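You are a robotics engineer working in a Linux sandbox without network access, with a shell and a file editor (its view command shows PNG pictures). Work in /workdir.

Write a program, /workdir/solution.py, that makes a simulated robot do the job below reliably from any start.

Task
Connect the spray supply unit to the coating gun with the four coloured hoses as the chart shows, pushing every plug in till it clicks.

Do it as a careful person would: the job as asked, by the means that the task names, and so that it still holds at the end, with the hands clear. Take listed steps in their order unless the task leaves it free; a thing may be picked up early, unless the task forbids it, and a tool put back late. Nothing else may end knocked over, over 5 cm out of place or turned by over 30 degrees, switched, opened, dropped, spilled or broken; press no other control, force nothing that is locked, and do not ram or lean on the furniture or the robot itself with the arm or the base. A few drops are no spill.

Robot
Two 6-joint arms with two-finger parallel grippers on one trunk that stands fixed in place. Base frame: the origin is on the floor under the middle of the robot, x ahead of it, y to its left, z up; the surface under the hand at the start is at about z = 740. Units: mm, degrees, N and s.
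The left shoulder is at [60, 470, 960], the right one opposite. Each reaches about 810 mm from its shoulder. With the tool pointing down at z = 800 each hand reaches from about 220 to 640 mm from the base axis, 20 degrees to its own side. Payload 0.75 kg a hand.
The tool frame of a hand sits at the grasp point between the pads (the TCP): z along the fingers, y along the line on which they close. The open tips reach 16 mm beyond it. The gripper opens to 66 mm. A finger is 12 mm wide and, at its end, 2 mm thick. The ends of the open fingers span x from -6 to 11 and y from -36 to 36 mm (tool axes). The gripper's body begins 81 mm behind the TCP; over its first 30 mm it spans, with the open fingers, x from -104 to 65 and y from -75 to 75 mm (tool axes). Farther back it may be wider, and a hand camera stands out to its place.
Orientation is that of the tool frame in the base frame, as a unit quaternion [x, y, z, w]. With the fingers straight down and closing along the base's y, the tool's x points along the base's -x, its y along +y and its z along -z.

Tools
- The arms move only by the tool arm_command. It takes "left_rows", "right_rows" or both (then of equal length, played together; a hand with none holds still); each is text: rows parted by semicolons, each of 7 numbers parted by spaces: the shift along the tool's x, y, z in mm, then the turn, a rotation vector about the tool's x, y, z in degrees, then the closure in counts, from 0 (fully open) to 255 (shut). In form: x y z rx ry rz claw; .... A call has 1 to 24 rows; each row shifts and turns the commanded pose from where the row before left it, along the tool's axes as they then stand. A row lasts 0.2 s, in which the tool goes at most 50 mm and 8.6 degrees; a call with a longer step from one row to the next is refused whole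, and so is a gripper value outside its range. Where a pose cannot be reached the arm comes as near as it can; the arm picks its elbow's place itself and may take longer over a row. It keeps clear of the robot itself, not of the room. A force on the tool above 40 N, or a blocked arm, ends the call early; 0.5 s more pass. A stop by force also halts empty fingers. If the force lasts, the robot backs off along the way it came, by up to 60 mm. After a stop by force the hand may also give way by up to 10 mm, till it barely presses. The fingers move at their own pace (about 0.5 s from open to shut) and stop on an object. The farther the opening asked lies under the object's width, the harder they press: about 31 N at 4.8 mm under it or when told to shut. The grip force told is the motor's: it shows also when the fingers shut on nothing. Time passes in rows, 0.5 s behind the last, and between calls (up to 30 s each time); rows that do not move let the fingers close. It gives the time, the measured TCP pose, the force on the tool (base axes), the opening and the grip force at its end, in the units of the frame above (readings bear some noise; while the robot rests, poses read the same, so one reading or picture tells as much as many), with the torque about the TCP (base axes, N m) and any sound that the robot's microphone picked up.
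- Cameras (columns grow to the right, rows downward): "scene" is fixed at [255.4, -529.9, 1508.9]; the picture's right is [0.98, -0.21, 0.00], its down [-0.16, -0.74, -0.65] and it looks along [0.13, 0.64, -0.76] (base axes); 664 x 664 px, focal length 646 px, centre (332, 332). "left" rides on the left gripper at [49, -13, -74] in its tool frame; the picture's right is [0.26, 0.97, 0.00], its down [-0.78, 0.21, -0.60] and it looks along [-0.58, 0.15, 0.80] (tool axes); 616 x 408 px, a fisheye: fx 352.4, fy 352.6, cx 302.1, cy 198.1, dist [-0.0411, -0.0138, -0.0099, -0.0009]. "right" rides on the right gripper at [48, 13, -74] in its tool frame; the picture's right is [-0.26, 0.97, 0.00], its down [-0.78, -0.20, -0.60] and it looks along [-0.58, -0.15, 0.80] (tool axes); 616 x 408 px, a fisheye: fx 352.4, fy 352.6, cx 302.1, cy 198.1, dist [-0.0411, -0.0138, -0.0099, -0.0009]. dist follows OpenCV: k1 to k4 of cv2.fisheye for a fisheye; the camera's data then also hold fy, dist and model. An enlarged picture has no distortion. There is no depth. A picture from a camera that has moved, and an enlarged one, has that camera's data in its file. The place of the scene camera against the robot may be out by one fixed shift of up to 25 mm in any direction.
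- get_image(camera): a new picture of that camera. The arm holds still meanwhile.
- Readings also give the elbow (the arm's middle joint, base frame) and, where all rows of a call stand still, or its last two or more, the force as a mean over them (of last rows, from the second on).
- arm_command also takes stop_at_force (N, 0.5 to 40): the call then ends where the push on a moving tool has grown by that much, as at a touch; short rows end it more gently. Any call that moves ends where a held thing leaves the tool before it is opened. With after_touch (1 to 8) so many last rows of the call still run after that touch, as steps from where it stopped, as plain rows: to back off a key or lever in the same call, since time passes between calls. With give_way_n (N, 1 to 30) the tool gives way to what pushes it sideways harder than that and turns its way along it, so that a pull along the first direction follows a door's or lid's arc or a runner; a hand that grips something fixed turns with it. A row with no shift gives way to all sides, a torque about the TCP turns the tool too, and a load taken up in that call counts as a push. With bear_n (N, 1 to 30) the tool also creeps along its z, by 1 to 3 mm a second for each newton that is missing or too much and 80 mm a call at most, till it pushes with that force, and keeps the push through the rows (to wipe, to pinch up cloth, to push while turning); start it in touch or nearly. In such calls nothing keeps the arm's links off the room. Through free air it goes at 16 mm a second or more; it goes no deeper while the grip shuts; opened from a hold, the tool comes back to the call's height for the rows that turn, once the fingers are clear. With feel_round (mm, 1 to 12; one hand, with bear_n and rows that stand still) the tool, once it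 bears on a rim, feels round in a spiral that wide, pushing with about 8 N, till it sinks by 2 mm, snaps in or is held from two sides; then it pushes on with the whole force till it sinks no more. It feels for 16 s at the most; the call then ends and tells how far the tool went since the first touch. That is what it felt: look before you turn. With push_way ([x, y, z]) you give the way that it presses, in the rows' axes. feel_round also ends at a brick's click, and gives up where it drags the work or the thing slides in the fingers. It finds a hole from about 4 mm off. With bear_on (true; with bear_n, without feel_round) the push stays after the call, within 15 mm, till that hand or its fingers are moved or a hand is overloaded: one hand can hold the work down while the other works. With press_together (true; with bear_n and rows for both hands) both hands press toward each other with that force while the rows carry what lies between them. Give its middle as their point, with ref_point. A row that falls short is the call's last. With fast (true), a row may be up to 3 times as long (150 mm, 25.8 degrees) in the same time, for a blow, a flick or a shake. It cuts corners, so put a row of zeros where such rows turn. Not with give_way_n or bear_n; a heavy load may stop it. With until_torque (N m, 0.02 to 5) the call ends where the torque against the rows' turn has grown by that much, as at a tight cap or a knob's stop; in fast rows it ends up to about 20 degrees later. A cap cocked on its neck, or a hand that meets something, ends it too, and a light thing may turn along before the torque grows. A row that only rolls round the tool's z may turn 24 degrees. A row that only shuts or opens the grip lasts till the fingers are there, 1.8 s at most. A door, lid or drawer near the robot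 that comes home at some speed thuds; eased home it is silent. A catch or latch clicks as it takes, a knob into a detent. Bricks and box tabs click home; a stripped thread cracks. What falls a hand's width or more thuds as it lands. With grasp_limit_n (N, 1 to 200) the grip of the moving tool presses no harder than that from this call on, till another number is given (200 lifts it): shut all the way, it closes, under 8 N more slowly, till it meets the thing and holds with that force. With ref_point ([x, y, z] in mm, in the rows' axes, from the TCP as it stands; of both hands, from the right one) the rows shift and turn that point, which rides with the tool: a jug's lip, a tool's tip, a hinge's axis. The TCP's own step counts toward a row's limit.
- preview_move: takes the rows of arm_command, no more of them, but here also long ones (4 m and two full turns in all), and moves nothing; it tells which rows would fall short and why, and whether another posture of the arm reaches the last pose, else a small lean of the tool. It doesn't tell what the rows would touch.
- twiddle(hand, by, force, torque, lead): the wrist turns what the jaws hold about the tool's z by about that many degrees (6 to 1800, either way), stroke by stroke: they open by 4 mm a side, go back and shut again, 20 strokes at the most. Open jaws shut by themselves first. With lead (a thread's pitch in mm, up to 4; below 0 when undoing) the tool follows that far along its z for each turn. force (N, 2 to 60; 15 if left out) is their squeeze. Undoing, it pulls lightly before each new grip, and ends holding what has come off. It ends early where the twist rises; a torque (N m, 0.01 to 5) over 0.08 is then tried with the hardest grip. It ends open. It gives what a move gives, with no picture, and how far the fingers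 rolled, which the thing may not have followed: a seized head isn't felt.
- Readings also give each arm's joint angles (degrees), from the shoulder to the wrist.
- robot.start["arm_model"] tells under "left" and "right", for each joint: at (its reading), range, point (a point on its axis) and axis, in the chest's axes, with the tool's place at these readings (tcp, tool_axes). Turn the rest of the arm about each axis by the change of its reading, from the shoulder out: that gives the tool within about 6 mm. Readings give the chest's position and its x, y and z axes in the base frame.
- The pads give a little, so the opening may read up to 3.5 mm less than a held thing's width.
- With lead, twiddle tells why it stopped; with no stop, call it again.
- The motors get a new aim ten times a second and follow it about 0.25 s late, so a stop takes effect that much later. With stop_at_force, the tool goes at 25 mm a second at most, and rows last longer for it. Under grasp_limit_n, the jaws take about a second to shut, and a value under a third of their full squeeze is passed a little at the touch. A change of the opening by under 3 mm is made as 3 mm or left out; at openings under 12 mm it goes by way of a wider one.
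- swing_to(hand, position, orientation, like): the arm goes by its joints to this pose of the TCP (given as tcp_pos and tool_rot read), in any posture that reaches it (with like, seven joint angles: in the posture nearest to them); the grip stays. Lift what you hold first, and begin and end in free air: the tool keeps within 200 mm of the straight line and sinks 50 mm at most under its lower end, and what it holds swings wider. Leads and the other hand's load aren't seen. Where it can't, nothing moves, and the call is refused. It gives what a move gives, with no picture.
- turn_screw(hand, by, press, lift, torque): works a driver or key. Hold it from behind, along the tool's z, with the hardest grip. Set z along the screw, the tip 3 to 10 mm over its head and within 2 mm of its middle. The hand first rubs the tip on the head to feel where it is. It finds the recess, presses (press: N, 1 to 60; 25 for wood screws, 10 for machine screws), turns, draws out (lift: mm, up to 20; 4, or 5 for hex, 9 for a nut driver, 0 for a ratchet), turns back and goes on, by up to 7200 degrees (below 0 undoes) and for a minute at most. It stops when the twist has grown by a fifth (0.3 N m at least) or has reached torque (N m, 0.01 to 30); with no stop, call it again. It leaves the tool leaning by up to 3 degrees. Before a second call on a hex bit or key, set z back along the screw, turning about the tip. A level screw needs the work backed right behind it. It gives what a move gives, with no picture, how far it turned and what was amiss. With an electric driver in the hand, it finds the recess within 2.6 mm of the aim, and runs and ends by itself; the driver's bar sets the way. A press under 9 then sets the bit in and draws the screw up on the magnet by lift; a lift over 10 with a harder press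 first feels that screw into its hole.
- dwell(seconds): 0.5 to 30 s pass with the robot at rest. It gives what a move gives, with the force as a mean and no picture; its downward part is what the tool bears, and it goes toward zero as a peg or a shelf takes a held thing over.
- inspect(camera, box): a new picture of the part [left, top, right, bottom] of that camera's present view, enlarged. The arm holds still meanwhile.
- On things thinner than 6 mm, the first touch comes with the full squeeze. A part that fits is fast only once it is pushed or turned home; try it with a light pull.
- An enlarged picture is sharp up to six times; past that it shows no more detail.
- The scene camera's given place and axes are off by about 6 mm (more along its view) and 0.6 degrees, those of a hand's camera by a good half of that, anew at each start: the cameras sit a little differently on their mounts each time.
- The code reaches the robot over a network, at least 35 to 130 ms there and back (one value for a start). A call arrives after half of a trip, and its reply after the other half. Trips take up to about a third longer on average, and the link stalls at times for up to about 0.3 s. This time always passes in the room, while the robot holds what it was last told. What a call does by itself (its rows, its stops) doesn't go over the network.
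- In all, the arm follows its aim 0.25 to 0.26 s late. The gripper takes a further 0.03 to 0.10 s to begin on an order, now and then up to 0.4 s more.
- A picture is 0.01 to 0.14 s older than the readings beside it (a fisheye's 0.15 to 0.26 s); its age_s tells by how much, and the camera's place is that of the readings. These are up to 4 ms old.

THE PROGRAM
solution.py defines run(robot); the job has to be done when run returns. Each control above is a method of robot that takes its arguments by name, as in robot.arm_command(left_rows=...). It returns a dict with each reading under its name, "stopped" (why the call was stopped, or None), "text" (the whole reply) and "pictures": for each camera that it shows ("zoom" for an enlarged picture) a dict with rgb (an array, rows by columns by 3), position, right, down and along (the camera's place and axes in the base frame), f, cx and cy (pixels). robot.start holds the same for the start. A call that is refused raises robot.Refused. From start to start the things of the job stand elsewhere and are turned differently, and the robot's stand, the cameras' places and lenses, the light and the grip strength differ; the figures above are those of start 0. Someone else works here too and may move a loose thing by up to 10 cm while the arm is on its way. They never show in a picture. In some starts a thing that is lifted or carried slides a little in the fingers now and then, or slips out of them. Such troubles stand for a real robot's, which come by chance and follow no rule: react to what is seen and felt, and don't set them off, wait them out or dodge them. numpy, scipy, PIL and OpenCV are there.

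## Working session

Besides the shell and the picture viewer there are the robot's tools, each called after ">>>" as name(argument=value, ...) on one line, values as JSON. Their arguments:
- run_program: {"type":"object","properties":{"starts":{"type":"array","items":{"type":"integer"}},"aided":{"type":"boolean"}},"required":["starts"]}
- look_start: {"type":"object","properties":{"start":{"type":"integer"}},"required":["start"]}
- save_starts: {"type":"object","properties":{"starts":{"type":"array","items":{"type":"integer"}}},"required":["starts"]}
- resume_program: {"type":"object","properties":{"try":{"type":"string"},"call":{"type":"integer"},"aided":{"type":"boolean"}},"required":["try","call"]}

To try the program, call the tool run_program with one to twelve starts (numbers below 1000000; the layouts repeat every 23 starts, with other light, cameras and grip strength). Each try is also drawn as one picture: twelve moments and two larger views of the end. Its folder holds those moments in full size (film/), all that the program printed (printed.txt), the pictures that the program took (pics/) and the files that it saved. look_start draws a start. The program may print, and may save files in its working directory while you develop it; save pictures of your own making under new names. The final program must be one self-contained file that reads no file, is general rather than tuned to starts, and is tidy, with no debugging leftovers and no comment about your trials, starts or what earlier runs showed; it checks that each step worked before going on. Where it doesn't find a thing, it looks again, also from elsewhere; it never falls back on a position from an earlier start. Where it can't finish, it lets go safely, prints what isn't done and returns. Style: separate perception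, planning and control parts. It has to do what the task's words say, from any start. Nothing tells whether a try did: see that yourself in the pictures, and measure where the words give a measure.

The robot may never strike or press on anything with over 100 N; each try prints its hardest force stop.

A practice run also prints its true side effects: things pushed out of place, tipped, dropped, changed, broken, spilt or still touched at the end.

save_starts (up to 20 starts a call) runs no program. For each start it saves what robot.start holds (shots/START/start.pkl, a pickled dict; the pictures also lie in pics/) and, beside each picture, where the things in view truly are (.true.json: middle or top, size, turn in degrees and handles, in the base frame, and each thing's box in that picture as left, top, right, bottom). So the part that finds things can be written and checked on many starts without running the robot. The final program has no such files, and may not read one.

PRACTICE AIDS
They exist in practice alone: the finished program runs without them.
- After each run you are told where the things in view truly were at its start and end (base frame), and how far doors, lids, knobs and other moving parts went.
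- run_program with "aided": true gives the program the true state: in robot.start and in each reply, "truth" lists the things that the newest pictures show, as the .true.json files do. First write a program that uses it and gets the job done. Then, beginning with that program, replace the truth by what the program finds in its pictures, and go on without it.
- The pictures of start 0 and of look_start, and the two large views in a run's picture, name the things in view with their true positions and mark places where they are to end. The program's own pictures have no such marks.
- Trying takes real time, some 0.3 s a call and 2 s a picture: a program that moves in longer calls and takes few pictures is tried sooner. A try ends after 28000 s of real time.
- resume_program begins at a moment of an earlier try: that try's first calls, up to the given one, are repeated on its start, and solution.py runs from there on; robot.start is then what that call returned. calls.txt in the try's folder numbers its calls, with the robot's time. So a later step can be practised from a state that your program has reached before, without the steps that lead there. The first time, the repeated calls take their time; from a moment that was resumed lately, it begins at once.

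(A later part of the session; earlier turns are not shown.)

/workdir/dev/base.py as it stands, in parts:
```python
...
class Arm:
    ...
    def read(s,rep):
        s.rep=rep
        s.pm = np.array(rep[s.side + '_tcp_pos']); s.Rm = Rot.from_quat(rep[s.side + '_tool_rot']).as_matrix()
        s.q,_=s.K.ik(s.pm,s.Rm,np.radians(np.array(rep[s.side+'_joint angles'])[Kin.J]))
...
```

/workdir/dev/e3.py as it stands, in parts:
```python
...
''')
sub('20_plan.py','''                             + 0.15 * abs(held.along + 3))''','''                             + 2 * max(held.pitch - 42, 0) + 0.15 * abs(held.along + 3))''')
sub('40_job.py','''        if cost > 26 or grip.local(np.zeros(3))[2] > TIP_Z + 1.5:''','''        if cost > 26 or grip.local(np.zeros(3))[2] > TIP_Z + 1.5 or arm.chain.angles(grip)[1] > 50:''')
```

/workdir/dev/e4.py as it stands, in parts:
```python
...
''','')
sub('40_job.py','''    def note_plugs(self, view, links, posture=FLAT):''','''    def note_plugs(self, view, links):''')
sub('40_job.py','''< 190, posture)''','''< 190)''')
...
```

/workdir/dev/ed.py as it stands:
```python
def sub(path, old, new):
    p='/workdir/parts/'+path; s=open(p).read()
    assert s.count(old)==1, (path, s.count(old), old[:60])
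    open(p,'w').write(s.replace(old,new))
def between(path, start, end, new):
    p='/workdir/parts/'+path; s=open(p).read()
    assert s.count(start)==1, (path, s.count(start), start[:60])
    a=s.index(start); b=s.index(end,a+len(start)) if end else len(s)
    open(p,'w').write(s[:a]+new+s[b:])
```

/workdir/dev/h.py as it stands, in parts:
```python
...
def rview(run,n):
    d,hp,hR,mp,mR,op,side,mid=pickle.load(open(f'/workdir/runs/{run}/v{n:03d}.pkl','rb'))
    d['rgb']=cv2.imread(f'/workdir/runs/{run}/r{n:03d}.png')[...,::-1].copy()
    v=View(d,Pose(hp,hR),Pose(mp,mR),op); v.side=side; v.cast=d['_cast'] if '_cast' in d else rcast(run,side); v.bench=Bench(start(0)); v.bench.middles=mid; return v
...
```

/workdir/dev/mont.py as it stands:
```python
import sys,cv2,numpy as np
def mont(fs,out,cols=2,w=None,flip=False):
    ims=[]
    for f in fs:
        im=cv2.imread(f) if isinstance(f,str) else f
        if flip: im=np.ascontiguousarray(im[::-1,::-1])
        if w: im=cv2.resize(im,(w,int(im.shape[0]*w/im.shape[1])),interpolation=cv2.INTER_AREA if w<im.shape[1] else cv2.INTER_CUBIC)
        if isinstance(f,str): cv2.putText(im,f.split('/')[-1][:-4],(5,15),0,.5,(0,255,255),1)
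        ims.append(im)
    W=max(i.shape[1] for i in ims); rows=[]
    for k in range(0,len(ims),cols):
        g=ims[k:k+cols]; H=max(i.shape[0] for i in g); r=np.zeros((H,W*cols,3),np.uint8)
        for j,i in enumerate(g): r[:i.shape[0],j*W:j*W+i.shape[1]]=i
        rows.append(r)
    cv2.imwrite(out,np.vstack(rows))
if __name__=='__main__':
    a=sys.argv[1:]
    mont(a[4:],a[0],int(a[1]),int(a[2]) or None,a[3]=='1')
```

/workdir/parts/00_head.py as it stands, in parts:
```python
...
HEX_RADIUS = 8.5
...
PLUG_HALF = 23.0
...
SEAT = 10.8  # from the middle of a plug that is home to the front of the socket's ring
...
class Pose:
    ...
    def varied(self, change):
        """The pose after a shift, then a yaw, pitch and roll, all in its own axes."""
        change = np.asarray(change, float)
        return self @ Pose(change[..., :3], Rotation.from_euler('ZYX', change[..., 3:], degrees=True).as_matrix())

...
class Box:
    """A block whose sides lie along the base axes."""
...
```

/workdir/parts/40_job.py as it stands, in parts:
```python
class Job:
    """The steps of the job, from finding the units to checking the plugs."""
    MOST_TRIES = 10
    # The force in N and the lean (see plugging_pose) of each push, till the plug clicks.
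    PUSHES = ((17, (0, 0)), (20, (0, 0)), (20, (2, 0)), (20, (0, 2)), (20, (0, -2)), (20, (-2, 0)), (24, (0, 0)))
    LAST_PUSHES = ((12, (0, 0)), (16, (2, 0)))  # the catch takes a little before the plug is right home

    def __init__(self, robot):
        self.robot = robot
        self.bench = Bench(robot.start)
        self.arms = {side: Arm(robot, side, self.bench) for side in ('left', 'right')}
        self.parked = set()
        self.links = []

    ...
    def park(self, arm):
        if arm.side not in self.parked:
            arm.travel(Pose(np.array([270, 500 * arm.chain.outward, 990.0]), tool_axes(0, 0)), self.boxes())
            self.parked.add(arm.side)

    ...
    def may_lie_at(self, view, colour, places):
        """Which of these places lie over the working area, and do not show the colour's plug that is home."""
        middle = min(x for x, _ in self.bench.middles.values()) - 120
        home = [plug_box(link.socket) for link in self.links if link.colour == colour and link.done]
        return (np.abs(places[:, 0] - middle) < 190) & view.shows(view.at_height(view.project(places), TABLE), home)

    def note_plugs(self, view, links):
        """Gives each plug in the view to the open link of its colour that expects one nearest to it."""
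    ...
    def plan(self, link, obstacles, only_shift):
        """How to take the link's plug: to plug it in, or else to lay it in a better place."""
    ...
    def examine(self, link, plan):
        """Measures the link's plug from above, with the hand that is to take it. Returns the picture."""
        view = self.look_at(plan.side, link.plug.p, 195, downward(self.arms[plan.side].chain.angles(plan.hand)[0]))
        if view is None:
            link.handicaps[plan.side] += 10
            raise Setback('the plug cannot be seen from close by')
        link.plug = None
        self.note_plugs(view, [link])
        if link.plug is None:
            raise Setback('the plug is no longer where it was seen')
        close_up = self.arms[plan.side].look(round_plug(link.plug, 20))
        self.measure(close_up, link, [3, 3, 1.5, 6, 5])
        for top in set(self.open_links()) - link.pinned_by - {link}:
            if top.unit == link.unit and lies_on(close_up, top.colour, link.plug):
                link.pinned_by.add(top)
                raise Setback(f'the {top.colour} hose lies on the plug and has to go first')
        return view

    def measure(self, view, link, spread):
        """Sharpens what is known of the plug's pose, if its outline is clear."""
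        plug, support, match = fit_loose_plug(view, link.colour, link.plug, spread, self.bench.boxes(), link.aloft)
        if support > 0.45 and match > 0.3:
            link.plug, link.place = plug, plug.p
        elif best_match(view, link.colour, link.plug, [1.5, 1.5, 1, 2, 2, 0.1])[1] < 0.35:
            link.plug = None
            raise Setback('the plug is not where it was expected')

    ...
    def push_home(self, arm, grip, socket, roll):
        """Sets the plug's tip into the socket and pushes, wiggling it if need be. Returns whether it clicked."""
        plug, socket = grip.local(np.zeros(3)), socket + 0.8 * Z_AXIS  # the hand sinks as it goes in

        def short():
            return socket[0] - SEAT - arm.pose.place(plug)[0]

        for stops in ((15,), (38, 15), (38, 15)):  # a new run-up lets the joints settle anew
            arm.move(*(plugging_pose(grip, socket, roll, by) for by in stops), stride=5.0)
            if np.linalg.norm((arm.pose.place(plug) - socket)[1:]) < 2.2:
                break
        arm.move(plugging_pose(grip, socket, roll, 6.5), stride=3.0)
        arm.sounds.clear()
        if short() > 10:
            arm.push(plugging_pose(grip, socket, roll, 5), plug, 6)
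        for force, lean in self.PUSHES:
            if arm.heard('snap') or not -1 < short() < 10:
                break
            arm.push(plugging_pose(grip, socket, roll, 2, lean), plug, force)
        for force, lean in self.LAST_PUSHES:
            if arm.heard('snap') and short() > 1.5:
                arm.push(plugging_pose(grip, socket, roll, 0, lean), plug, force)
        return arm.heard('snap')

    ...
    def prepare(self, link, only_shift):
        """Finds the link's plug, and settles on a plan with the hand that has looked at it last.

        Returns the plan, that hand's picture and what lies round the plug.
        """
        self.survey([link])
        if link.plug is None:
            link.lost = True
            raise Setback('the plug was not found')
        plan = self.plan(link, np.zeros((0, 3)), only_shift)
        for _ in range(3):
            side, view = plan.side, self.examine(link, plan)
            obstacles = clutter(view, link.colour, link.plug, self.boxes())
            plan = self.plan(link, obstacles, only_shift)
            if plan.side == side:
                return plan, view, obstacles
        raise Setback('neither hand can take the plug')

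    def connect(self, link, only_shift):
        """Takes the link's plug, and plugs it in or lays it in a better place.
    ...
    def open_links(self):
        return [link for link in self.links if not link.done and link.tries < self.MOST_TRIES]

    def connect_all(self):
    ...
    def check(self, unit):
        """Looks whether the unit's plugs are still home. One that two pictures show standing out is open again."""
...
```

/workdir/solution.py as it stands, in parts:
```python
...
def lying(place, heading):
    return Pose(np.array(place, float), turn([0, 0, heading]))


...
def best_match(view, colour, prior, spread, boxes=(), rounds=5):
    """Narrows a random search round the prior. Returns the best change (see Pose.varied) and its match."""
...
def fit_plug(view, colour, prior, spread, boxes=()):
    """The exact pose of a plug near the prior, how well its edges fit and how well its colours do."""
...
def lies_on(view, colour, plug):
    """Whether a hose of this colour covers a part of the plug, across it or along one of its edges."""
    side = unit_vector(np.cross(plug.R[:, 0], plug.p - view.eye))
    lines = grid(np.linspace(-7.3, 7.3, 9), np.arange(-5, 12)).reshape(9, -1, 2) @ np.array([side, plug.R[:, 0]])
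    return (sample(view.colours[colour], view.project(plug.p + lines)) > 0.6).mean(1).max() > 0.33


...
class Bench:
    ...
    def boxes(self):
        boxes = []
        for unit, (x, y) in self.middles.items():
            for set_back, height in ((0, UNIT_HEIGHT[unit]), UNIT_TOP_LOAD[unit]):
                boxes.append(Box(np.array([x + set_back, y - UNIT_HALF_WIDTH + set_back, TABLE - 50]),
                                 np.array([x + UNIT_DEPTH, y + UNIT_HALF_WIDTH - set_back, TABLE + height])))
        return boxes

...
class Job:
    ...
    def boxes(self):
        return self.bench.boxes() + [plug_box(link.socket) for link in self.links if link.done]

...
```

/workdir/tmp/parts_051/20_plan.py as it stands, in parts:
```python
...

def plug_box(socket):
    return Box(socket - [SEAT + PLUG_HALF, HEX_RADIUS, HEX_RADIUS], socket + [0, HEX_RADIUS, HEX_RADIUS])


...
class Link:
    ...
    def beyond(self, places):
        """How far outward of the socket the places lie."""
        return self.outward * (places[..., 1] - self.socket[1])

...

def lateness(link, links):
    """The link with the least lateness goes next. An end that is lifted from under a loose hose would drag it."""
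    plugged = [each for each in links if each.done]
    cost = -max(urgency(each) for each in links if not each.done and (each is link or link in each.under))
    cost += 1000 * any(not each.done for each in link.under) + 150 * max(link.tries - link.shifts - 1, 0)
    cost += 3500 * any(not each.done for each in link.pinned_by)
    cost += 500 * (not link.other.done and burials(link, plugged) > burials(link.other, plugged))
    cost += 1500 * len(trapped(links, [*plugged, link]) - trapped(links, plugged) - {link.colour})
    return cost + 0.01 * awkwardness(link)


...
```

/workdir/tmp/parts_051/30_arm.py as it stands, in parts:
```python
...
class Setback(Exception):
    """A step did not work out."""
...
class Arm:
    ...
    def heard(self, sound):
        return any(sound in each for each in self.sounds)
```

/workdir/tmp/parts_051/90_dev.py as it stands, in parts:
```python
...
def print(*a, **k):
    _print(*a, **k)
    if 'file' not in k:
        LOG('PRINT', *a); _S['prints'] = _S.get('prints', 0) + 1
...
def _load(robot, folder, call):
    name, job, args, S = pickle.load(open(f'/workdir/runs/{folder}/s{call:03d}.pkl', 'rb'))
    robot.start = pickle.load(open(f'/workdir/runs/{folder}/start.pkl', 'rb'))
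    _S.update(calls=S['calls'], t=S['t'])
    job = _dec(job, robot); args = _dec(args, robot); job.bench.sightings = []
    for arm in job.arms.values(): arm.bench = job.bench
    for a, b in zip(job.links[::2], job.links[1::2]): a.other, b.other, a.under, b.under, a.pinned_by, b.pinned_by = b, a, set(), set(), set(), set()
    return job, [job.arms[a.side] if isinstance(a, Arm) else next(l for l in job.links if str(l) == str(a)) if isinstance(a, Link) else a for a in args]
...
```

```bash
cd /workdir/runs; for L in 14 19; do for d in $(ls | grep -E "^0(4[0-9]|5[0-9])_start"); do s=${d##*start}; if [ $((s % 23)) = $L ]; then echo "== $L $d"; grep "CONNECT\|PRINT" $d/log.txt | cut -c1-170 | sed 's/ hose to socket . of the//; s/ unit//; s/CONNECT //; s/^ *[0-9.]* #[0-9]* *//' | head -22 | tr '\n' ';'; echo; fi; done; done; python - <<'E'
import glob,re
n=a=0
for f in glob.glob('/workdir/runs/05[0-2]_start*/log.txt'):
    for blk in open(f).read().split('PUSH socket')[1:]:
        blk=blk.split('grip 26')[0]
        k=len([l for l in blk.splitlines() if ' push ' in l and 'snap' in l])
        if k: n+=1; a+=k>1
print(n,a)
E
grep -l "pop" 05[0-2]_*/log.txt
```

```text
== 14 040_start1026
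yellow supply 1 ;yellow gun 1 ;white supply 1 ;white gun 1 ;red gun 1 ;red supply 1 ;blue gun 1 ;blue supply 1 ;
== 14 043_start1049
yellow supply 1 ;yellow gun 1 ;white supply 1 ;white gun 1 ;red gun 1 ;red supply 1 ;blue gun 1 ;blue supply 1 ;
== 14 050_start1095
yellow supply 1 ;yellow gun 1 ;white supply 1 ;white gun 1 ;red gun 1 ;red supply 1 ;blue gun 1 ;blue supply 1 ;PRINT white gun: the plug is no longer home;white gun 2 ;
== 14 051_start1118
yellow supply 1 ;yellow gun 1 ;white supply 1 ;white gun 1 ;red gun 1 ;red supply 1 ;blue gun 1 ;blue supply 1 ;
== 19 040_start1031
yellow gun 1 PRESHIFT;yellow supply 1 ;yellow gun 2 ;white gun 1 ;blue gun 1 ;red gun 1 ;white supply 1 ;red supply 1 ;PRINT red supply: the plug did not click in;red supply 2 ;blue supply 1 ;PRINT blue supply: the plug lies badly in the fingers;blue supply 2 ;PRINT blue supply: the plug was not found;blue supply 3 ;PRINT blue supply: the plug was not found;blue supply 4 ;PRINT blue supply: the plug was not found;blue supply 5 ;PRINT blue supply: the plug was not found;blue supply 6 ;
== 19 041_start1031
blue supply 2 ;blue supply 3 ;PRINT blue supply: the plug is no longer where it was seen;blue supply 4 ;PRINT blue supply: the plug is not where it was expected;blue supply 5 ;blue supply 6 ;
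== 19 042_start1031
yellow gun 1 PRESHIFT;yellow supply 1 ;yellow gun 2 ;white gun 1 ;blue gun 1 ;red gun 1 ;white supply 1 ;red supply 1 ;blue supply 1 ;
== 19 043_start1054
yellow gun 1 PRESHIFT;yellow supply 1 ;yellow gun 2 ;white gun 1 ;blue gun 1 ;red gun 1 ;white supply 1 ;red supply 1 ;blue supply 1 ;PRINT blue supply: the plug was not found;blue supply 2 ;PRINT blue supply: the plug was not found;blue supply 3 ;PRINT blue supply: the plug was not found;blue supply 4 ;PRINT blue supply: the plug was not found;blue supply 5 ;PRINT blue supply: the plug was not found;blue supply 6 ;PRINT blue supply: the plug was not found;blue supply 7 ;
== 19 044_start1054
yellow gun 1 PRESHIFT;yellow supply 1 ;yellow gun 2 ;white gun 1 ;blue gun 1 ;red gun 1 ;white supply 1 ;blue supply 1 ;PRINT blue supply: the plug was not found;blue supply 2 ;PRINT blue supply: the plug was not found;blue supply 3 ;PRINT blue supply: the plug was not found;blue supply 4 ;PRINT blue supply: the plug was not found;blue supply 5 ;PRINT blue supply: the plug was not found;blue supply 6 ;PRINT blue supply: the plug was not found;blue supply 7 ;
== 19 044_start1077
yellow gun 1 PRESHIFT;yellow supply 1 ;yellow gun 2 ;white gun 1 ;blue gun 1 ;red gun 1 ;white supply 1 ;red supply 1 ;blue supply 1 ;
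== 19 045_start1054
red supply 1 ;blue supply 2 ;blue supply 3 ;
== 19 046_start1054
blue supply 2 ;
== 19 047_start1100
yellow gun 1 PRESHIFT;yellow supply 1 ;yellow gun 2 ;white gun 1 ;blue gun 1 ;red gun 1 ;red supply 1 ;blue supply 1 ;PRINT blue supply: the fingers are 0 mm apart, so they do not hold the plug;blue supply 2 ;PRINT blue supply: the fingers are 0 mm apart, so they do not hold the plug;blue supply 3 ;PRINT blue supply: the fingers are 0 mm apart, so they do not hold the plug;blue supply 4 ;white supply 1 ;
== 19 048_start1100
white supply 1 ;blue supply 1 ;
== 19 049_start1100
blue supply 1 ;blue supply 2 ;white supply 1 ;
== 19 050_start1123
yellow gun 1 PRESHIFT;yellow supply 1 ;yellow gun 2 ;white gun 1 ;blue gun 1 ;red gun 1 ;red supply 1 ;blue supply 1 ;white supply 1 ;
== 19 052_start1146
yellow gun 1 PRESHIFT;yellow supply 1 ;yellow gun 2 ;white gun 1 ;blue gun 1 ;red gun 1 ;red supply 1 ;blue supply 1 ;white supply 1 ;
284 31
052_start1121/log.txt
```

```bash
cd /workdir/dev; cat h.py | head -40; cat > t60.py <<'E'
from h import *
from solution import *
prior = lying([385.4,160.7,748.5],53)
for n in (278,299,320,341,362):
    v = rview('052_start1121', n)
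    ch, m = best_match(v,'yellow',prior,[3,3,1.5,6,5,0.1],v.bench.boxes())
    p,s,ma = fit_plug(v,'yellow',prior,[3,3,1.5,6,5],v.bench.boxes())
    print(n, ch.round(1), round(m,2), p.p.round(1), round(p.heading), round(s,2), round(ma,2), lies_on(v,'blue',p))
E
python t60.py
```

```text
"""dev helpers: load the parts as one namespace"""
import sys,glob,pickle,json,time
sys.path.insert(0,'/workdir/dev')
for _f in sorted(glob.glob('/workdir/parts/[0-8]*.py')): exec(compile(open(_f).read(),_f,'exec'),globals())
from mont import mont
np.set_printoptions(suppress=True,precision=2,linewidth=220)
def rpose(rep,side): return Pose(np.array(rep[side+'_tcp_pos'],float),Rotation.from_quat(rep[side+'_tool_rot']).as_matrix())
def campose(d): return Pose(np.array(d['position'],float),Rotation.from_matrix(np.array([d['right'],d['down'],d['along']]).T).as_matrix())
def start(s): return pickle.load(open(f'/workdir/shots/{s}/start.pkl','rb'))
def sview(st,side):
    h=rpose(st,side); d=st['pictures'][side]; return View(d,h,h.inverse()@campose(d),st[side+'_opening'])
def dots(im,uv,col=(255,0,255),r=1.3):
    for u in np.reshape(uv,(-1,2)):
        if np.abs(u).max()<5000: cv2.circle(im,(int(round(u[0]*16)),int(round(u[1]*16))),int(r*16),col,-1,cv2.LINE_AA,4)
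    return im
def bgr(v): return v.picture['rgb'][...,::-1].copy()
def rview(run,n):
    d,hp,hR,mp,mR,op,side,mid=pickle.load(open(f'/workdir/runs/{run}/v{n:03d}.pkl','rb'))
    d['rgb']=cv2.imread(f'/workdir/runs/{run}/r{n:03d}.png')[...,::-1].copy()
    v=View(d,Pose(hp,hR),Pose(mp,mR),op); v.side=side; v.cast=d['_cast'] if '_cast' in d else rcast(run,side); v.bench=Bench(start(0)); v.bench.middles=mid; return v
import functools
@functools.cache
def rcast(run,side): return colour_cast(sview(pickle.load(open(f'/workdir/runs/{run}/start.pkl','rb')),side))
278 [ 1.1 -4.5  0.3 -2.5  3.   0. ] 0.3 [388.2 159.1 749.4] 50 0.62 0.22 True
299 [-0.  -3.5  0.2 -8.7  0.2  0. ] 0.29 [388.3 159.  749.1] 50 0.66 0.22 True
320 [-0.  -3.2  0.2 -9.5  1.   0. ] 0.29 [388.3 158.9 749.5] 50 0.64 0.23 True
341 [  0.1  -3.2   0.3 -10.    0.5   0. ] 0.29 [388.6 159.4 748.7] 50 0.66 0.23 True
362 [ 1.2 -4.6  0.3 -2.5  2.7  0. ] 0.29 [388.5 159.2 749.1] 50 0.65 0.22 True
```

```bash
cd /workdir/dev; python - <<'E'
from ed import *
sub('40_job.py','''        link.plug = None
        self.note_plugs(view, [link])
        if link.plug is None:
            raise Setback('the plug is no longer where it was seen')
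        close_up''','''        self.note_plugs(view, [link])
        close_up''')
sub('40_job.py','''        """Sharpens what is known of the plug's pose, if its outline is clear."""''','''        """Sharpens what is known of the plug's pose, if its outline is clear. A hose may hide much of its colour."""''')
sub('40_job.py','''        if support > 0.45 and match > 0.3:''','''        if support > 0.45 and match > (0.15 if support > 0.55 else 0.3):''')
sub('20_plan.py','''def plug_box(socket):
    return Box(socket - [SEAT + PLUG_HALF, HEX_RADIUS, HEX_RADIUS], socket + [0, HEX_RADIUS, HEX_RADIUS])''','''def plug_box(socket, margin=0.0):
    half = HEX_RADIUS + margin
    return Box(socket - [SEAT + PLUG_HALF + margin, half, half], socket + [0, half, half])''')
sub('40_job.py','''home = [plug_box(link.socket) for link in self.links if link.colour == colour and link.done]''','''home = [plug_box(link.socket, 9) for link in self.links if link.colour == colour and link.done]''')
sub('20_plan.py','''def lateness(link, links):
    """The link with the least lateness goes next. An end that is lifted from under a loose hose would drag it."""
''','''def has_to_wait(link):
    """Whether lifting this end would drag a loose hose. Of two that are wound round each other, the inner is first."""
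    return any(not (top.done or link in top.under and link.other.done and link.beyond(top.socket) > 0)
               for top in link.under)


def lateness(link, links):
    """The link with the least lateness goes next."""
''')
sub('20_plan.py','''    cost += 1000 * any(not each.done for each in link.under) + 150''','''    cost += 1000 * has_to_wait(link) + 150''')
sub('40_job.py','''        for force, lean in self.LAST_PUSHES:
            if arm.heard('snap') and short() > 1.5:
''','''        for force, lean, slack in self.LAST_PUSHES:
            if arm.heard('snap') and short() > slack:
''')
sub('40_job.py','''    LAST_PUSHES = ((12, (0, 0)), (16, (2, 0)))  # the catch takes a little before the plug is right home''','''    # The catch takes a little before the plug is right home; these follow while it seems so far short of its seat.
    LAST_PUSHES = ((12, (0, 0), 0.0), (16, (2, 0), 1.5))''')
E
cat > ../parts/95_exp.py <<'E'
def experiment(robot):
    job, args = _load(robot, '052_start1121', 275)
    try: job.connect(*args)
    except Setback as s: print(s)
    while True:
        job.connect_all()
        for unit in ('supply', 'gun'): job.check(unit)
        if not job.open_links(): break
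    for arm in job.arms.values(): job.park(arm)
E
cd ..; dev/mk.sh; grep -h " push .*snap" runs/05[0-2]_*/log.txt | sed 's/.*off \[ *//' | awk '{print int($1+10.5)-10}' | sort -n | uniq -c
```

```text
2100 solution.py
      1 -3
     50 -2
    164 -1
     93 0
     20 1
      1 3
      1 4
      2 6
      1 7
```

>>> resume_program(try="052_start1121", call=275)

```text
start 1121: the program ran to its end; ended at 591 s after 115 calls; force stops 9, the hardest at 40 N; side effects: none; picture: runs/053_start1121/film.png
truly, at the start (base frame, mm): blue spray hose middle [437.0, -92.0, 744.0]; blue hose plug middle [474.0, 162.0, 747.0], turned 0.0 degrees; blue hose plug middle [388.0, -345.0, 747.0], turned 174.0 degrees; yellow spray hose middle [307.0, -36.0, 745.0]; yellow hose plug middle [355.0, 206.0, 748.0], turned -28.0 degrees; yellow hose plug middle [342.0, -287.0, 747.0], turned -165.0 degrees; red spray hose middle [412.0, -72.0, 745.0]; red hose plug middle [404.0, 183.0, 747.0], turned -3.0 degrees; red hose plug middle [435.0, -327.0, 747.0], turned -175.0 degrees; white spray hose middle [322.0, 78.0, 744.0]; white hose plug middle [284.0, 329.0, 747.0], turned 2.0 degrees; white hose plug middle [392.0, -169.0, 747.0], turned -161.0 degrees; brass basket nut middle [512.0, -470.0, 746.0], turned 90.0 degrees
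truly, at the end (base frame, mm): blue spray hose middle [397.0, 58.0, 772.0]; blue hose plug middle [493.0, 214.0, 789.0], turned -90.0 degrees; blue hose plug middle [493.0, -121.0, 789.0], turned -95.0 degrees; yellow spray hose middle [370.0, 59.0, 768.0]; yellow hose plug middle [494.0, 168.0, 790.0], turned -90.0 degrees; yellow hose plug middle [493.0, -32.0, 790.0], turned -89.0 degrees; red spray hose middle [384.0, -13.0, 763.0]; red hose plug middle [493.0, 122.0, 789.0], turned -91.0 degrees; red hose plug middle [494.0, -169.0, 790.0], turned -90.0 degrees; white spray hose middle [366.0, 13.0, 766.0]; white hose plug middle [493.0, 77.0, 790.0], turned -92.0 degrees; white hose plug middle [494.0, -77.0, 790.0], turned -91.0 degrees; basket top plate middle [402.0, -550.0, 752.0], turned -90.0 degrees; brass basket nut middle [512.0, -525.0, 746.0], turned 90.0 degrees; brass basket nut middle [512.0, -470.0, 746.0], turned 90.0 degrees; brass basket nut middle [512.0, -580.0, 746.0], turned 90.0 degrees
the plug lies badly in the fingers
blue hose to socket 1 of the supply unit: the plug is no longer home
real 317 s from 04:18:06, sim 591 s, 390 calls {'preview_move': array([6. , 6.2]), 'arm_command': array([ 52., 170.]), 'get_image': array([12. , 20.1]), 'inspect': array([40. , 69.2]), 'swing_to': array([5. , 7.5])}
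```

```bash
cd /workdir/runs/053_start1121; grep -v " move \|stand_out" log.txt | cut -c1-200 | head -60; ls v*.jpg | head -30 | tr '\n' ' '
```

```text
428.7 #275 CONNECT yellow hose to socket 2 of the supply unit 1 
428.7 #276   plan left Grasp(skew=0, pitch=22, roll=0, along=-3, opening=28) cost 0.0 True 0
433.1 #279   fit_plug v279 yellow [387.3 158.2 752.5] head 50.4 tilt 0.2 moved [ 1.8 -2.5  4. ] inhand [-66.4  18.   83. ] pitch -9.7 sup 0.62 match 0.26 
433.1 #280   plan left Grasp(skew=0, pitch=22, roll=0, along=-3, opening=28) cost 0.0 True 308
433.1 #280   spot (array([393.2, 238.2, 748.5]), np.float64(55.0))
438.0 #282   fit_plug v282 yellow [386.4 157.3 751.9] head 50.9 tilt -0.7 moved [-0.8 -0.9 -0.6] inhand [ 2.3 -0.1 43.9] pitch 22.8 sup 0.68 match 0.28 
445.4 #288   l grip 0 15.6
447.5 #291   fit_plug v291 yellow [375.5 141.8 797.7] head 53.6 tilt -6.2 moved [-0.9 -1.7 -0.9] inhand [ 3.2 -0.4  9.7] pitch 28.4 sup 0.47 match 0.02 
447.5 #291   fit_plug v291 yellow [374.4 140.8 797.2] head 50.1 tilt 2.4 moved [-2.  -2.7 -1.4] inhand [ 4.7 -0.1  9.6] pitch 19.8 sup 0.40 match 0.23 
447.5 #291   fit_plug v291 yellow [374.1 139.5 796.6] head 47.6 tilt 18.0 moved [-2.3 -4.  -2. ] inhand [ 6.1 -0.7  9.7] pitch 4.2 sup 0.35 match 0.26 
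447.5 #291   fit_plug v291 yellow [378.2 146.2 802.7] head 52.6 tilt -28.4 moved [1.8 2.7 4.1] inhand [-3.5  0.3  7. ] pitch 50.6 sup 0.34 match 0.20 
447.5 #291   fit_plug v291 yellow [373.6 139.9 796.4] head 44.1 tilt 34.1 moved [-2.8 -3.6 -2.2] inhand [ 6.2 -0.1  9.9] pitch -12.0 sup 0.29 match 0.31 
452.2 #293   fit_plug v293 yellow [444.8 161.9 789.4] head 0.2 tilt 11.4 moved [-5.  -0.3  0.8] inhand [ 7.1 -0.8  6.4] pitch 19.1 sup 0.26 match 0.28 
452.2 #293   fit_plug v293 yellow [455.5 162.7 787.5] head -1.4 tilt -6.2 moved [ 5.6  0.5 -1.2] inhand [-1.   0.3 13.6] pitch 36.6 sup 0.37 match 0.09 
452.2 #293   fit_plug v293 yellow [446.8 162.8 787.4] head -4.8 tilt 26.7 moved [-3.   0.6 -1.2] inhand [6.5 0.  9.2] pitch 3.5 sup 0.23 match 0.45 
452.2 #293   fit_plug v293 yellow [452.3 161.3 791.7] head 0.7 tilt -24.4 moved [ 2.5 -0.9  3.1] inhand [-0.5 -0.9  8.3] pitch 54.9 sup 0.49 match -0.03 
452.2 #293   fit_plug v293 yellow [450.1 161.9 789. ] head -2.8 tilt 31.8 moved [ 0.3 -0.3  0.3] inhand [ 2.8 -0.6  9.5] pitch -1.4 sup 0.29 match 0.29 
452.2 #293   fit_ring v293 [504.9 168.6 792.2] guess [508.2 168.  791.5] sup 0.84
455.6 #295   fit_plug v295 yellow [464.1 165.5 791. ] head 0.3 tilt -0.2 moved [-0.5 -0.1  0.4] inhand [-0.6 -1.   7.6] pitch 57.2 sup 0.70 match -0.05 
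464.3 #299   l grip 28 28.0
466.6 #301 PRINT the plug lies badly in the fingers
470.6 #303   found v303 yellow [389.  242.4 748.5] head 62 match 0.94 
470.6 #303 CONNECT yellow hose to socket 2 of the supply unit 2 
470.6 #304   plan left Grasp(skew=0, pitch=22, roll=0, along=-3, opening=28) cost 0.0 True 0
475.6 #306   found v306 yellow [388.7 242.9 748.5] head 64 match 0.95 
475.6 #307   fit_plug v307 yellow [387.1 239.4 753.7] head 64.0 tilt 2.1 moved [-1.5 -3.4  5.2] inhand [-60.9  21.1  83.9] pitch -11.7 sup 0.85 match 0.95 
475.6 #308   plan left Grasp(skew=0, pitch=22, roll=0, along=-3, opening=28) cost 0.1 True 157
475.6 #308   spot (array([423.2, 279.4, 748.5]), np.float64(63.984120609946444))
481.0 #310   fit_plug v310 yellow [387.2 239.  752.2] head 64.2 tilt 1.9 moved [ 0.1 -0.5 -1.5] inhand [ 1.6  0.4 47.5] pitch 19.9 sup 0.82 match 0.95 
485.6 #313   l grip 0 16.0
487.8 #316   fit_plug v316 yellow [378.3 219.1 802.2] head 64.5 tilt 2.5 moved [ 0.1  0.4 -1.4] inhand [ 1.2  0.1 10.7] pitch 19.2 sup 0.80 match 0.88 
491.8 #318   fit_plug v318 yellow [450.9 167.4 788.5] head 0.7 tilt 1.4 moved [-0.3 -0.   0.1] inhand [ 1.4  0.  10.5] pitch 19.4 sup 0.78 match 0.76 
491.8 #318   fit_ring v318 [504.4 168.6 792.3] guess [508.2 169.  789.5] sup 0.79
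493.5 #320   fit_plug v320 yellow [465.9 167.8 791.2] head -0.2 tilt 2.0 moved [ 0.2  0.  -0.1] inhand [ 1.3  0.1 10.7] pitch 19.3 sup 0.82 match 0.68 
493.5 #320   PUSH socket [505.8 168.8 792.3] sup 0.81 vs bench [-2.5 -0.3  1.8] roll 0 grip [-2.3 -0.1 10.5] [-0.4 19.3  0.1]
497.9 #323     ['heard: snap'] stopped in row 3 (left hand): the force on the tool passed its limit at 40 N (the readings are from after the stop); the commanded pose is now the measured one
497.9 #323   l push 17 off [-0.6 -0.4  0.3] [-0.2  0.1  0.7] dq [-1.  3. -5.  2.  2.  4.] F [ 1.  -2.8  2.6] ['snap'] stopped in row 3 (left hand): the force on the tool passed its limit at 40 N (the 
499.8 #324   l push 12 off [-0.5 -0.3  0.7] [ 0.1 -0.   0.4] dq [ 1.  0. -0. -2.  2.  6.] F [-2.9  1.3 -7. ] ['snap'] 
501.2 #325   l grip 26 26.0
503.4 #327   anchor moved [-2.3  0.8 -1.9]
505.2 #330   fit_plug v330 blue [492.6 213.7 793.7] head 2.4 tilt -0.7 moved [-4.8 -1.4  3.2] inhand [-107.7   98.9  143.8] pitch 0.7 sup 0.50 match 0.80 
505.2 #330   fit_plug v330 blue [490.5 213.5 794. ] head -0.2 tilt 4.7 moved [-2.9 -1.6  3.5] inhand [-105.7   98.7  143.4] pitch -4.6 sup 0.81 match 0.81 
505.2 #330   fit_plug v330 blue [490.3 213.3 794.3] head -0.2 tilt 4.6 moved [ 0.8 -1.8  3.8] inhand [-105.4   98.5  143.1] pitch -4.5 sup 0.77 match 0.81 
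505.2 #331   fit_plug v331 yellow [492.9 168.5 794.5] head -0.0 tilt -0.2 moved [-4.6 -0.5  4. ] inhand [-107.7   54.   143. ] pitch 0.2 sup 0.86 match 0.80 
505.2 #331   fit_plug v331 yellow [492.5 168.4 794.8] head -0.4 tilt 2.5 moved [-1.  -0.6  4.3] inhand [-107.3   53.9  142.7] pitch -2.5 sup 0.62 match 0.80 
505.2 #331   fit_plug v331 yellow [487.  168.6 794.5] head 0.2 tilt -1.1 moved [-2.4 -0.5  4. ] inhand [-101.8   54.1  143. ] pitch 1.1 sup 0.38 match 0.68 
505.2 #332   fit_plug v332 red [492.2 123.5 794.3] head -0.5 tilt 1.9 moved [-5.3  0.5  3.8] inhand [-106.8    9.3  143.4] pitch -1.9 sup 0.86 match 0.77 
505.2 #332   fit_plug v332 red [492.  123.5 794.5] head -0.5 tilt 1.8 moved [-1.4  0.5  4. ] inhand [-106.6    9.2  143.2] pitch -1.8 sup 0.86 match 0.77 
505.2 #332   fit_plug v332 red [491.5 123.5 795. ] head -0.4 tilt 4.0 moved [2.  0.4 4.5] inhand [-106.1    9.2  142.7] pitch -4.0 sup 0.63 match 0.78 
505.2 #333   fit_plug v333 white [492.2  78.8 795. ] head -2.2 tilt -0.7 moved [-5.2  1.7  4.5] inhand [-106.5  -35.3  142.8] pitch 0.8 sup 0.82 match 0.45 
505.2 #333   fit_plug v333 white [492.   78.8 795.2] head -2.2 tilt -0.8 moved [-1.4  1.7  4.7] inhand [-106.3  -35.2  142.6] pitch 0.9 sup 0.83 match 0.45 
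505.2 #333   fit_plug v333 white [491.5  78.8 795.6] head -2.0 tilt 1.7 moved [2.1 1.8 5.1] inhand [-105.8  -35.2  142.2] pitch -1.7 sup 0.68 match 0.46 
511.0 #336   fit_plug v336 blue [490.  214.9 792.6] head -0.2 tilt 4.8 moved [-7.4 -0.2  2.1] inhand [-108.    48.5  141.1] pitch 4.9 sup 0.83 match 0.77 
511.0 #336   fit_plug v336 blue [489.8 214.8 792.8] head -0.2 tilt 4.7 moved [-3.7 -0.3  2.3] inhand [-107.8   48.4  140.8] pitch 5.0 sup 0.83 match 0.77 
511.0 #336   fit_plug v336 blue [489.5 214.7 793. ] head -0.2 tilt 4.6 moved [ 0.1 -0.3  2.5] inhand [-107.6   48.3  140.6] pitch 5.1 sup 0.83 match 0.77 
511.0 #337   fit_plug v337 yellow [492.1 169.7 793.8] head 0.0 tilt -0.2 moved [-5.4  0.6  3.3] inhand [-110.3    3.2  139.9] pitch 9.8 sup 0.84 match 0.78 
511.0 #337   fit_plug v337 yellow [491.1 169.6 794.2] head -0.0 tilt 2.7 moved [-2.4  0.6  3.7] inhand [-109.4    3.2  139.3] pitch 6.9 sup 0.70 match 0.79 
511.0 #337   fit_plug v337 yellow [487.9 169.6 794.1] head 0.3 tilt 0.4 moved [-1.5  0.5  3.6] inhand [-106.3    3.1  138.9] pitch 9.3 sup 0.47 match 0.81 
511.0 #338   fit_plug v338 red [491.4 124.7 793.4] head -0.5 tilt 1.8 moved [-6.   1.6  2.9] inhand [-109.7  -41.9  139.8] pitch 7.8 sup 0.85 match 0.80 
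511.0 #338   fit_plug v338 red [491.2 124.7 793.6] head -0.5 tilt 1.7 moved [-2.3  1.7  3.1] inhand [-109.5  -41.8  139.5] pitch 7.9 sup 0.86 match 0.80 
v278.jpg v279.jpg v282.jpg v291.jpg v293.jpg v295.jpg v303.jpg v306.jpg v307.jpg v310.jpg v316.jpg v318.jpg v320.jpg v329.jpg v330.jpg v331.jpg v332.jpg v333.jpg v335.jpg v336.jpg v337.jpg v338.jpg v339.jpg v341.jpg v342.jpg v343.jpg v344.jpg v345.jpg v347.jpg v348.jpg 
```

```bash
cd /workdir/runs/053_start1121; python ../../dev/mont.py ../../tmp/m.png 4 450 0 v279.jpg v282.jpg v291.jpg v293.jpg v295.jpg v303.jpg v306.jpg v330.jpg; grep "stand_out\|CONNECT\|PRINT\| push \|pop" log.txt | cut -c1-120
```

```text
428.7 #275 CONNECT yellow hose to socket 2 of the supply unit 1 
466.6 #301 PRINT the plug lies badly in the fingers
470.6 #303 CONNECT yellow hose to socket 2 of the supply unit 2 
497.9 #323   l push 17 off [-0.6 -0.4  0.3] [-0.2  0.1  0.7] dq [-1.  3. -5.  2.  2.  4.] F [ 1.  -2.8  2.6] ['snap'] st
499.8 #324   l push 12 off [-0.5 -0.3  0.7] [ 0.1 -0.   0.4] dq [ 1.  0. -0. -2.  2.  6.] F [-2.9  1.3 -7. ] ['snap'] 
505.2 #330   stand_out blue 4.5
505.2 #331   stand_out yellow 1.7
505.2 #332   stand_out red 2.6
505.2 #333   stand_out white 2.1
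511.0 #336   stand_out blue 5.3
511.0 #337   stand_out yellow 2.0
511.0 #338   stand_out red 3.1
511.0 #339   stand_out white 2.1
516.9 #342   stand_out blue nan
516.9 #343   stand_out yellow 1.4
516.9 #344   stand_out red 2.3
516.9 #345   stand_out white 1.1
523.0 #348   stand_out blue 3.8
523.0 #349   stand_out yellow 1.7
523.0 #350   stand_out red 2.3
523.0 #351   stand_out white 2.0
523.0 #351 PRINT blue hose to socket 1 of the supply unit: the plug is no longer home
535.3 #355   stand_out blue 2.9
535.3 #356   stand_out yellow 1.7
535.3 #357   stand_out red 1.7
535.3 #358   stand_out white 1.3
547.8 #361 CONNECT blue hose to socket 1 of the supply unit 2 
562.3 #372   l push 14 off [-2.9 45.4 -2.9] [-0.  -8.   1.2] dq [ 3. -0. -3.  9.  9. -1.] F [-4.9  2.8  2.2] ['snap'] st
563.4 #373   l push 20 off [-2.4 45.5 -2. ] [-0.1 -8.   1.6] dq [ 3. -0. -4. 11. 12.  1.] F [-4.7  3.2  2.9] ['snap'] st
569.2 #379   stand_out blue 2.3
569.2 #380   stand_out yellow 1.4
569.2 #381   stand_out red 2.2
569.2 #382   stand_out white 1.9
581.6 #386   stand_out blue 2.9
581.6 #387   stand_out yellow 1.8
581.6 #388   stand_out red 1.5
581.6 #389   stand_out white 1.3
```

View /workdir/tmp/m.png

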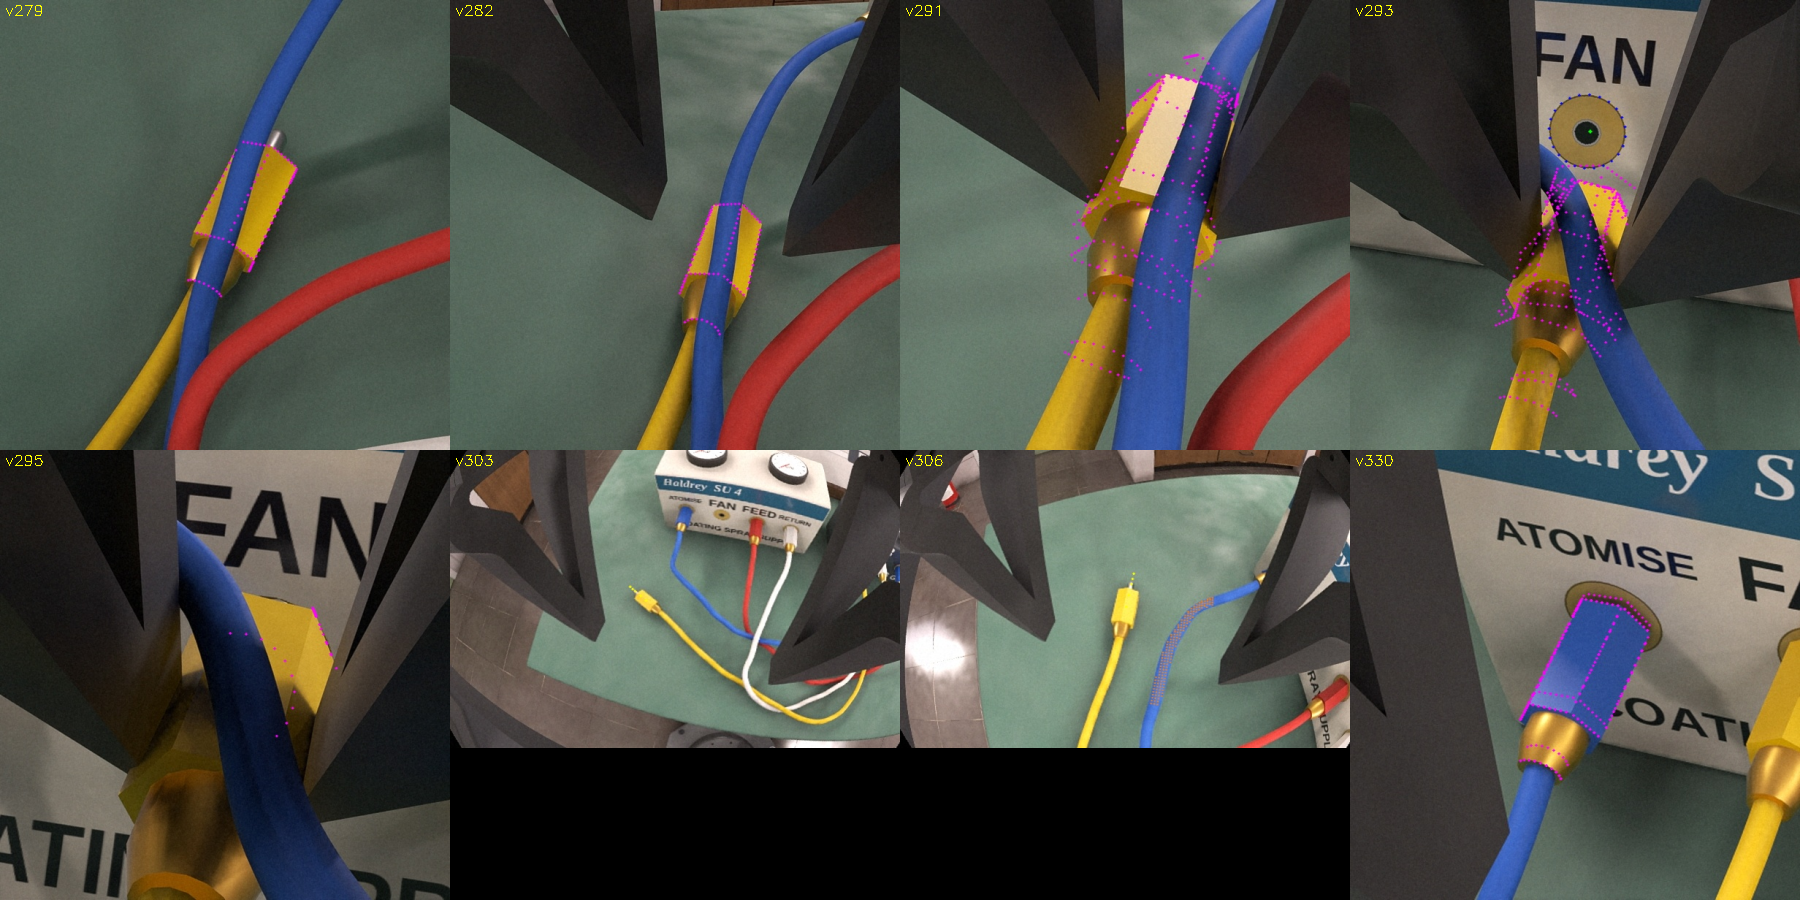

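```bash
cd /workdir/dev; cat > t61.py <<'E'
from h import *
import os
tot=0
for run in sorted(os.listdir('../runs')):
    if not run[:3] in ('047','050','051','052'): continue
    L=open(f'../runs/{run}/log.txt').read().splitlines()
    for i,l in enumerate(L):
        if '  plan ' in l and not l.endswith(' 0'):
            prev=[x for x in L[max(0,i-25):i] if 'fit_plug' in x]
            if not prev: continue
            n=int(re.search(r' v(\d+)',prev[-1])[1]); c=prev[-1].split()[4]
            best=max((x for x in prev if f' v{n} ' in x),key=lambda x: float(re.search(r'sup (\S+)',x)[1]))
            p=np.array(re.search(r'\[(.*?)\]',best)[1].split(),float); h,t=map(float,re.search(r'head (\S+) tilt (\S+)',best).groups())
            plug=lying(p,h).varied([0,0,0,0,-t,0]); v=rview(run,n); tot+=1
            on=[o for o in v.colours if o!=c and lies_on(v,o,plug)]
            if on: print(run,int(run.split('start')[1])%23,n,c,'under',on,p,best.split('sup')[1], l.split('plan')[1][:90])
print(tot)
E
time python t61.py
```

```text
313
real	0m33.363s
user	0m27.894s
sys	0m5.211s
```

```bash
cd /workdir/dev; python - <<'E'
from ed import *
sub('40_job.py','''        """Measures the link's plug from above, with the hand that is to take it. Returns the picture."""''','''        """Measures the link's plug from above, with the hand that is to take it.

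        Returns the picture, and whether the plug has to be taken out from under a hose that stays where it is.
        """''')
between('40_job.py','''        for top in set(self.open_links()) - link.pinned_by - {link}:''','''    def measure(self''','''        tops = [top for top in self.links
                if top is not link and top.unit == link.unit and lies_on(close_up, top.colour, link.plug)]
        for top in tops:
            if top in self.open_links() and top not in link.pinned_by:
                link.pinned_by.add(top)
                raise Setback(f'the {top.colour} hose lies on the plug and has to go first')
        return view, bool(tops) and not link.in_socket and link.shifts < 3

''')
sub('40_job.py','''            side, view = plan.side, self.examine(link, plan)
''','''            side, (view, buried) = plan.side, self.examine(link, plan)
''')
sub('40_job.py','''            plan = self.plan(link, obstacles, only_shift)
''','''            plan = self.plan(link, obstacles, only_shift or buried)
''')
E
cd ..; dev/mk.sh; sed -n '/def examine/,/def take_hold/p' solution.py
```

```text
2105 solution.py
    def examine(self, link, plan):
        """Measures the link's plug from above, with the hand that is to take it.

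        Returns the picture, and whether the plug has to be taken out from under a hose that stays where it is.
        """
        view = self.look_at(plan.side, link.plug.p, 195, downward(self.arms[plan.side].chain.angles(plan.hand)[0]))
        if view is None:
            link.handicaps[plan.side] += 10
            raise Setback('the plug cannot be seen from close by')
        self.note_plugs(view, [link])
        close_up = self.arms[plan.side].look(round_plug(link.plug, 20))
        self.measure(close_up, link, [3, 3, 1.5, 6, 5])
        tops = [top for top in self.links
                if top is not link and top.unit == link.unit and lies_on(close_up, top.colour, link.plug)]
        for top in tops:
            if top in self.open_links() and top not in link.pinned_by:
                link.pinned_by.add(top)
                raise Setback(f'the {top.colour} hose lies on the plug and has to go first')
        return view, bool(tops) and not link.in_socket and link.shifts < 3

    def measure(self, view, link, spread):
        """Sharpens what is known of the plug's pose, if its outline is clear. A hose may hide much of its colour."""
        plug, support, match = fit_loose_plug(view, link.colour, link.plug, spread, self.bench.boxes(), link.aloft)
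        if support > 0.45 and match > (0.15 if support > 0.55 else 0.3):
            link.plug, link.place = plug, plug.p
        elif best_match(view, link.colour, link.plug, [1.5, 1.5, 1, 2, 2, 0.1])[1] < 0.35:
            link.plug = None
            raise Setback('the plug is not where it was expected')

    def take_hold(self, arm, link, grasp):
```

>>> resume_program(try="052_start1121", call=275)

```text
start 1121: the program ran to its end; ended at 665 s after 170 calls; force stops 1, the hardest at 40 N; side effects: none; picture: runs/054_start1121/film.png
truly, at the start (base frame, mm): blue spray hose middle [437.0, -92.0, 744.0]; blue hose plug middle [474.0, 162.0, 747.0], turned 0.0 degrees; blue hose plug middle [388.0, -345.0, 747.0], turned 174.0 degrees; yellow spray hose middle [307.0, -36.0, 745.0]; yellow hose plug middle [355.0, 206.0, 748.0], turned -28.0 degrees; yellow hose plug middle [342.0, -287.0, 747.0], turned -165.0 degrees; red spray hose middle [412.0, -72.0, 745.0]; red hose plug middle [404.0, 183.0, 747.0], turned -3.0 degrees; red hose plug middle [435.0, -327.0, 747.0], turned -175.0 degrees; white spray hose middle [322.0, 78.0, 744.0]; white hose plug middle [284.0, 329.0, 747.0], turned 2.0 degrees; white hose plug middle [392.0, -169.0, 747.0], turned -161.0 degrees; brass basket nut middle [512.0, -470.0, 746.0], turned 90.0 degrees
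truly, at the end (base frame, mm): blue spray hose middle [396.0, 59.0, 773.0]; blue hose plug middle [494.0, 214.0, 790.0], turned -91.0 degrees; blue hose plug middle [493.0, -122.0, 789.0], turned -94.0 degrees; yellow spray hose middle [370.0, 66.0, 765.0]; yellow hose plug middle [494.0, 168.0, 790.0], turned -67.0 degrees; yellow hose plug middle [493.0, -32.0, 790.0], turned -89.0 degrees; red spray hose middle [387.0, -8.0, 764.0]; red hose plug middle [493.0, 123.0, 790.0], turned -91.0 degrees; red hose plug middle [494.0, -168.0, 790.0], turned -92.0 degrees; white spray hose middle [366.0, 13.0, 767.0]; white hose plug middle [493.0, 77.0, 790.0], turned -92.0 degrees; white hose plug middle [494.0, -77.0, 790.0], turned -91.0 degrees; basket top plate middle [402.0, -550.0, 752.0], turned -90.0 degrees; brass basket nut middle [512.0, -525.0, 746.0], turned 90.0 degrees; brass basket nut middle [512.0, -470.0, 746.0], turned 90.0 degrees; brass basket nut middle [512.0, -580.0, 746.0], turned 90.0 degrees
yellow hose to socket 2 of the supply unit: the plug is not where it was expected
blue hose to socket 1 of the supply unit: the plug is no longer home
real 453 s from 04:25:24, sim 665 s, 445 calls {'preview_move': array([11., 13.]), 'arm_command': array([ 85. , 249.6]), 'get_image': array([19. , 33.8]), 'inspect': array([45. , 82.3]), 'swing_to': array([10. , 14.4])}
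```

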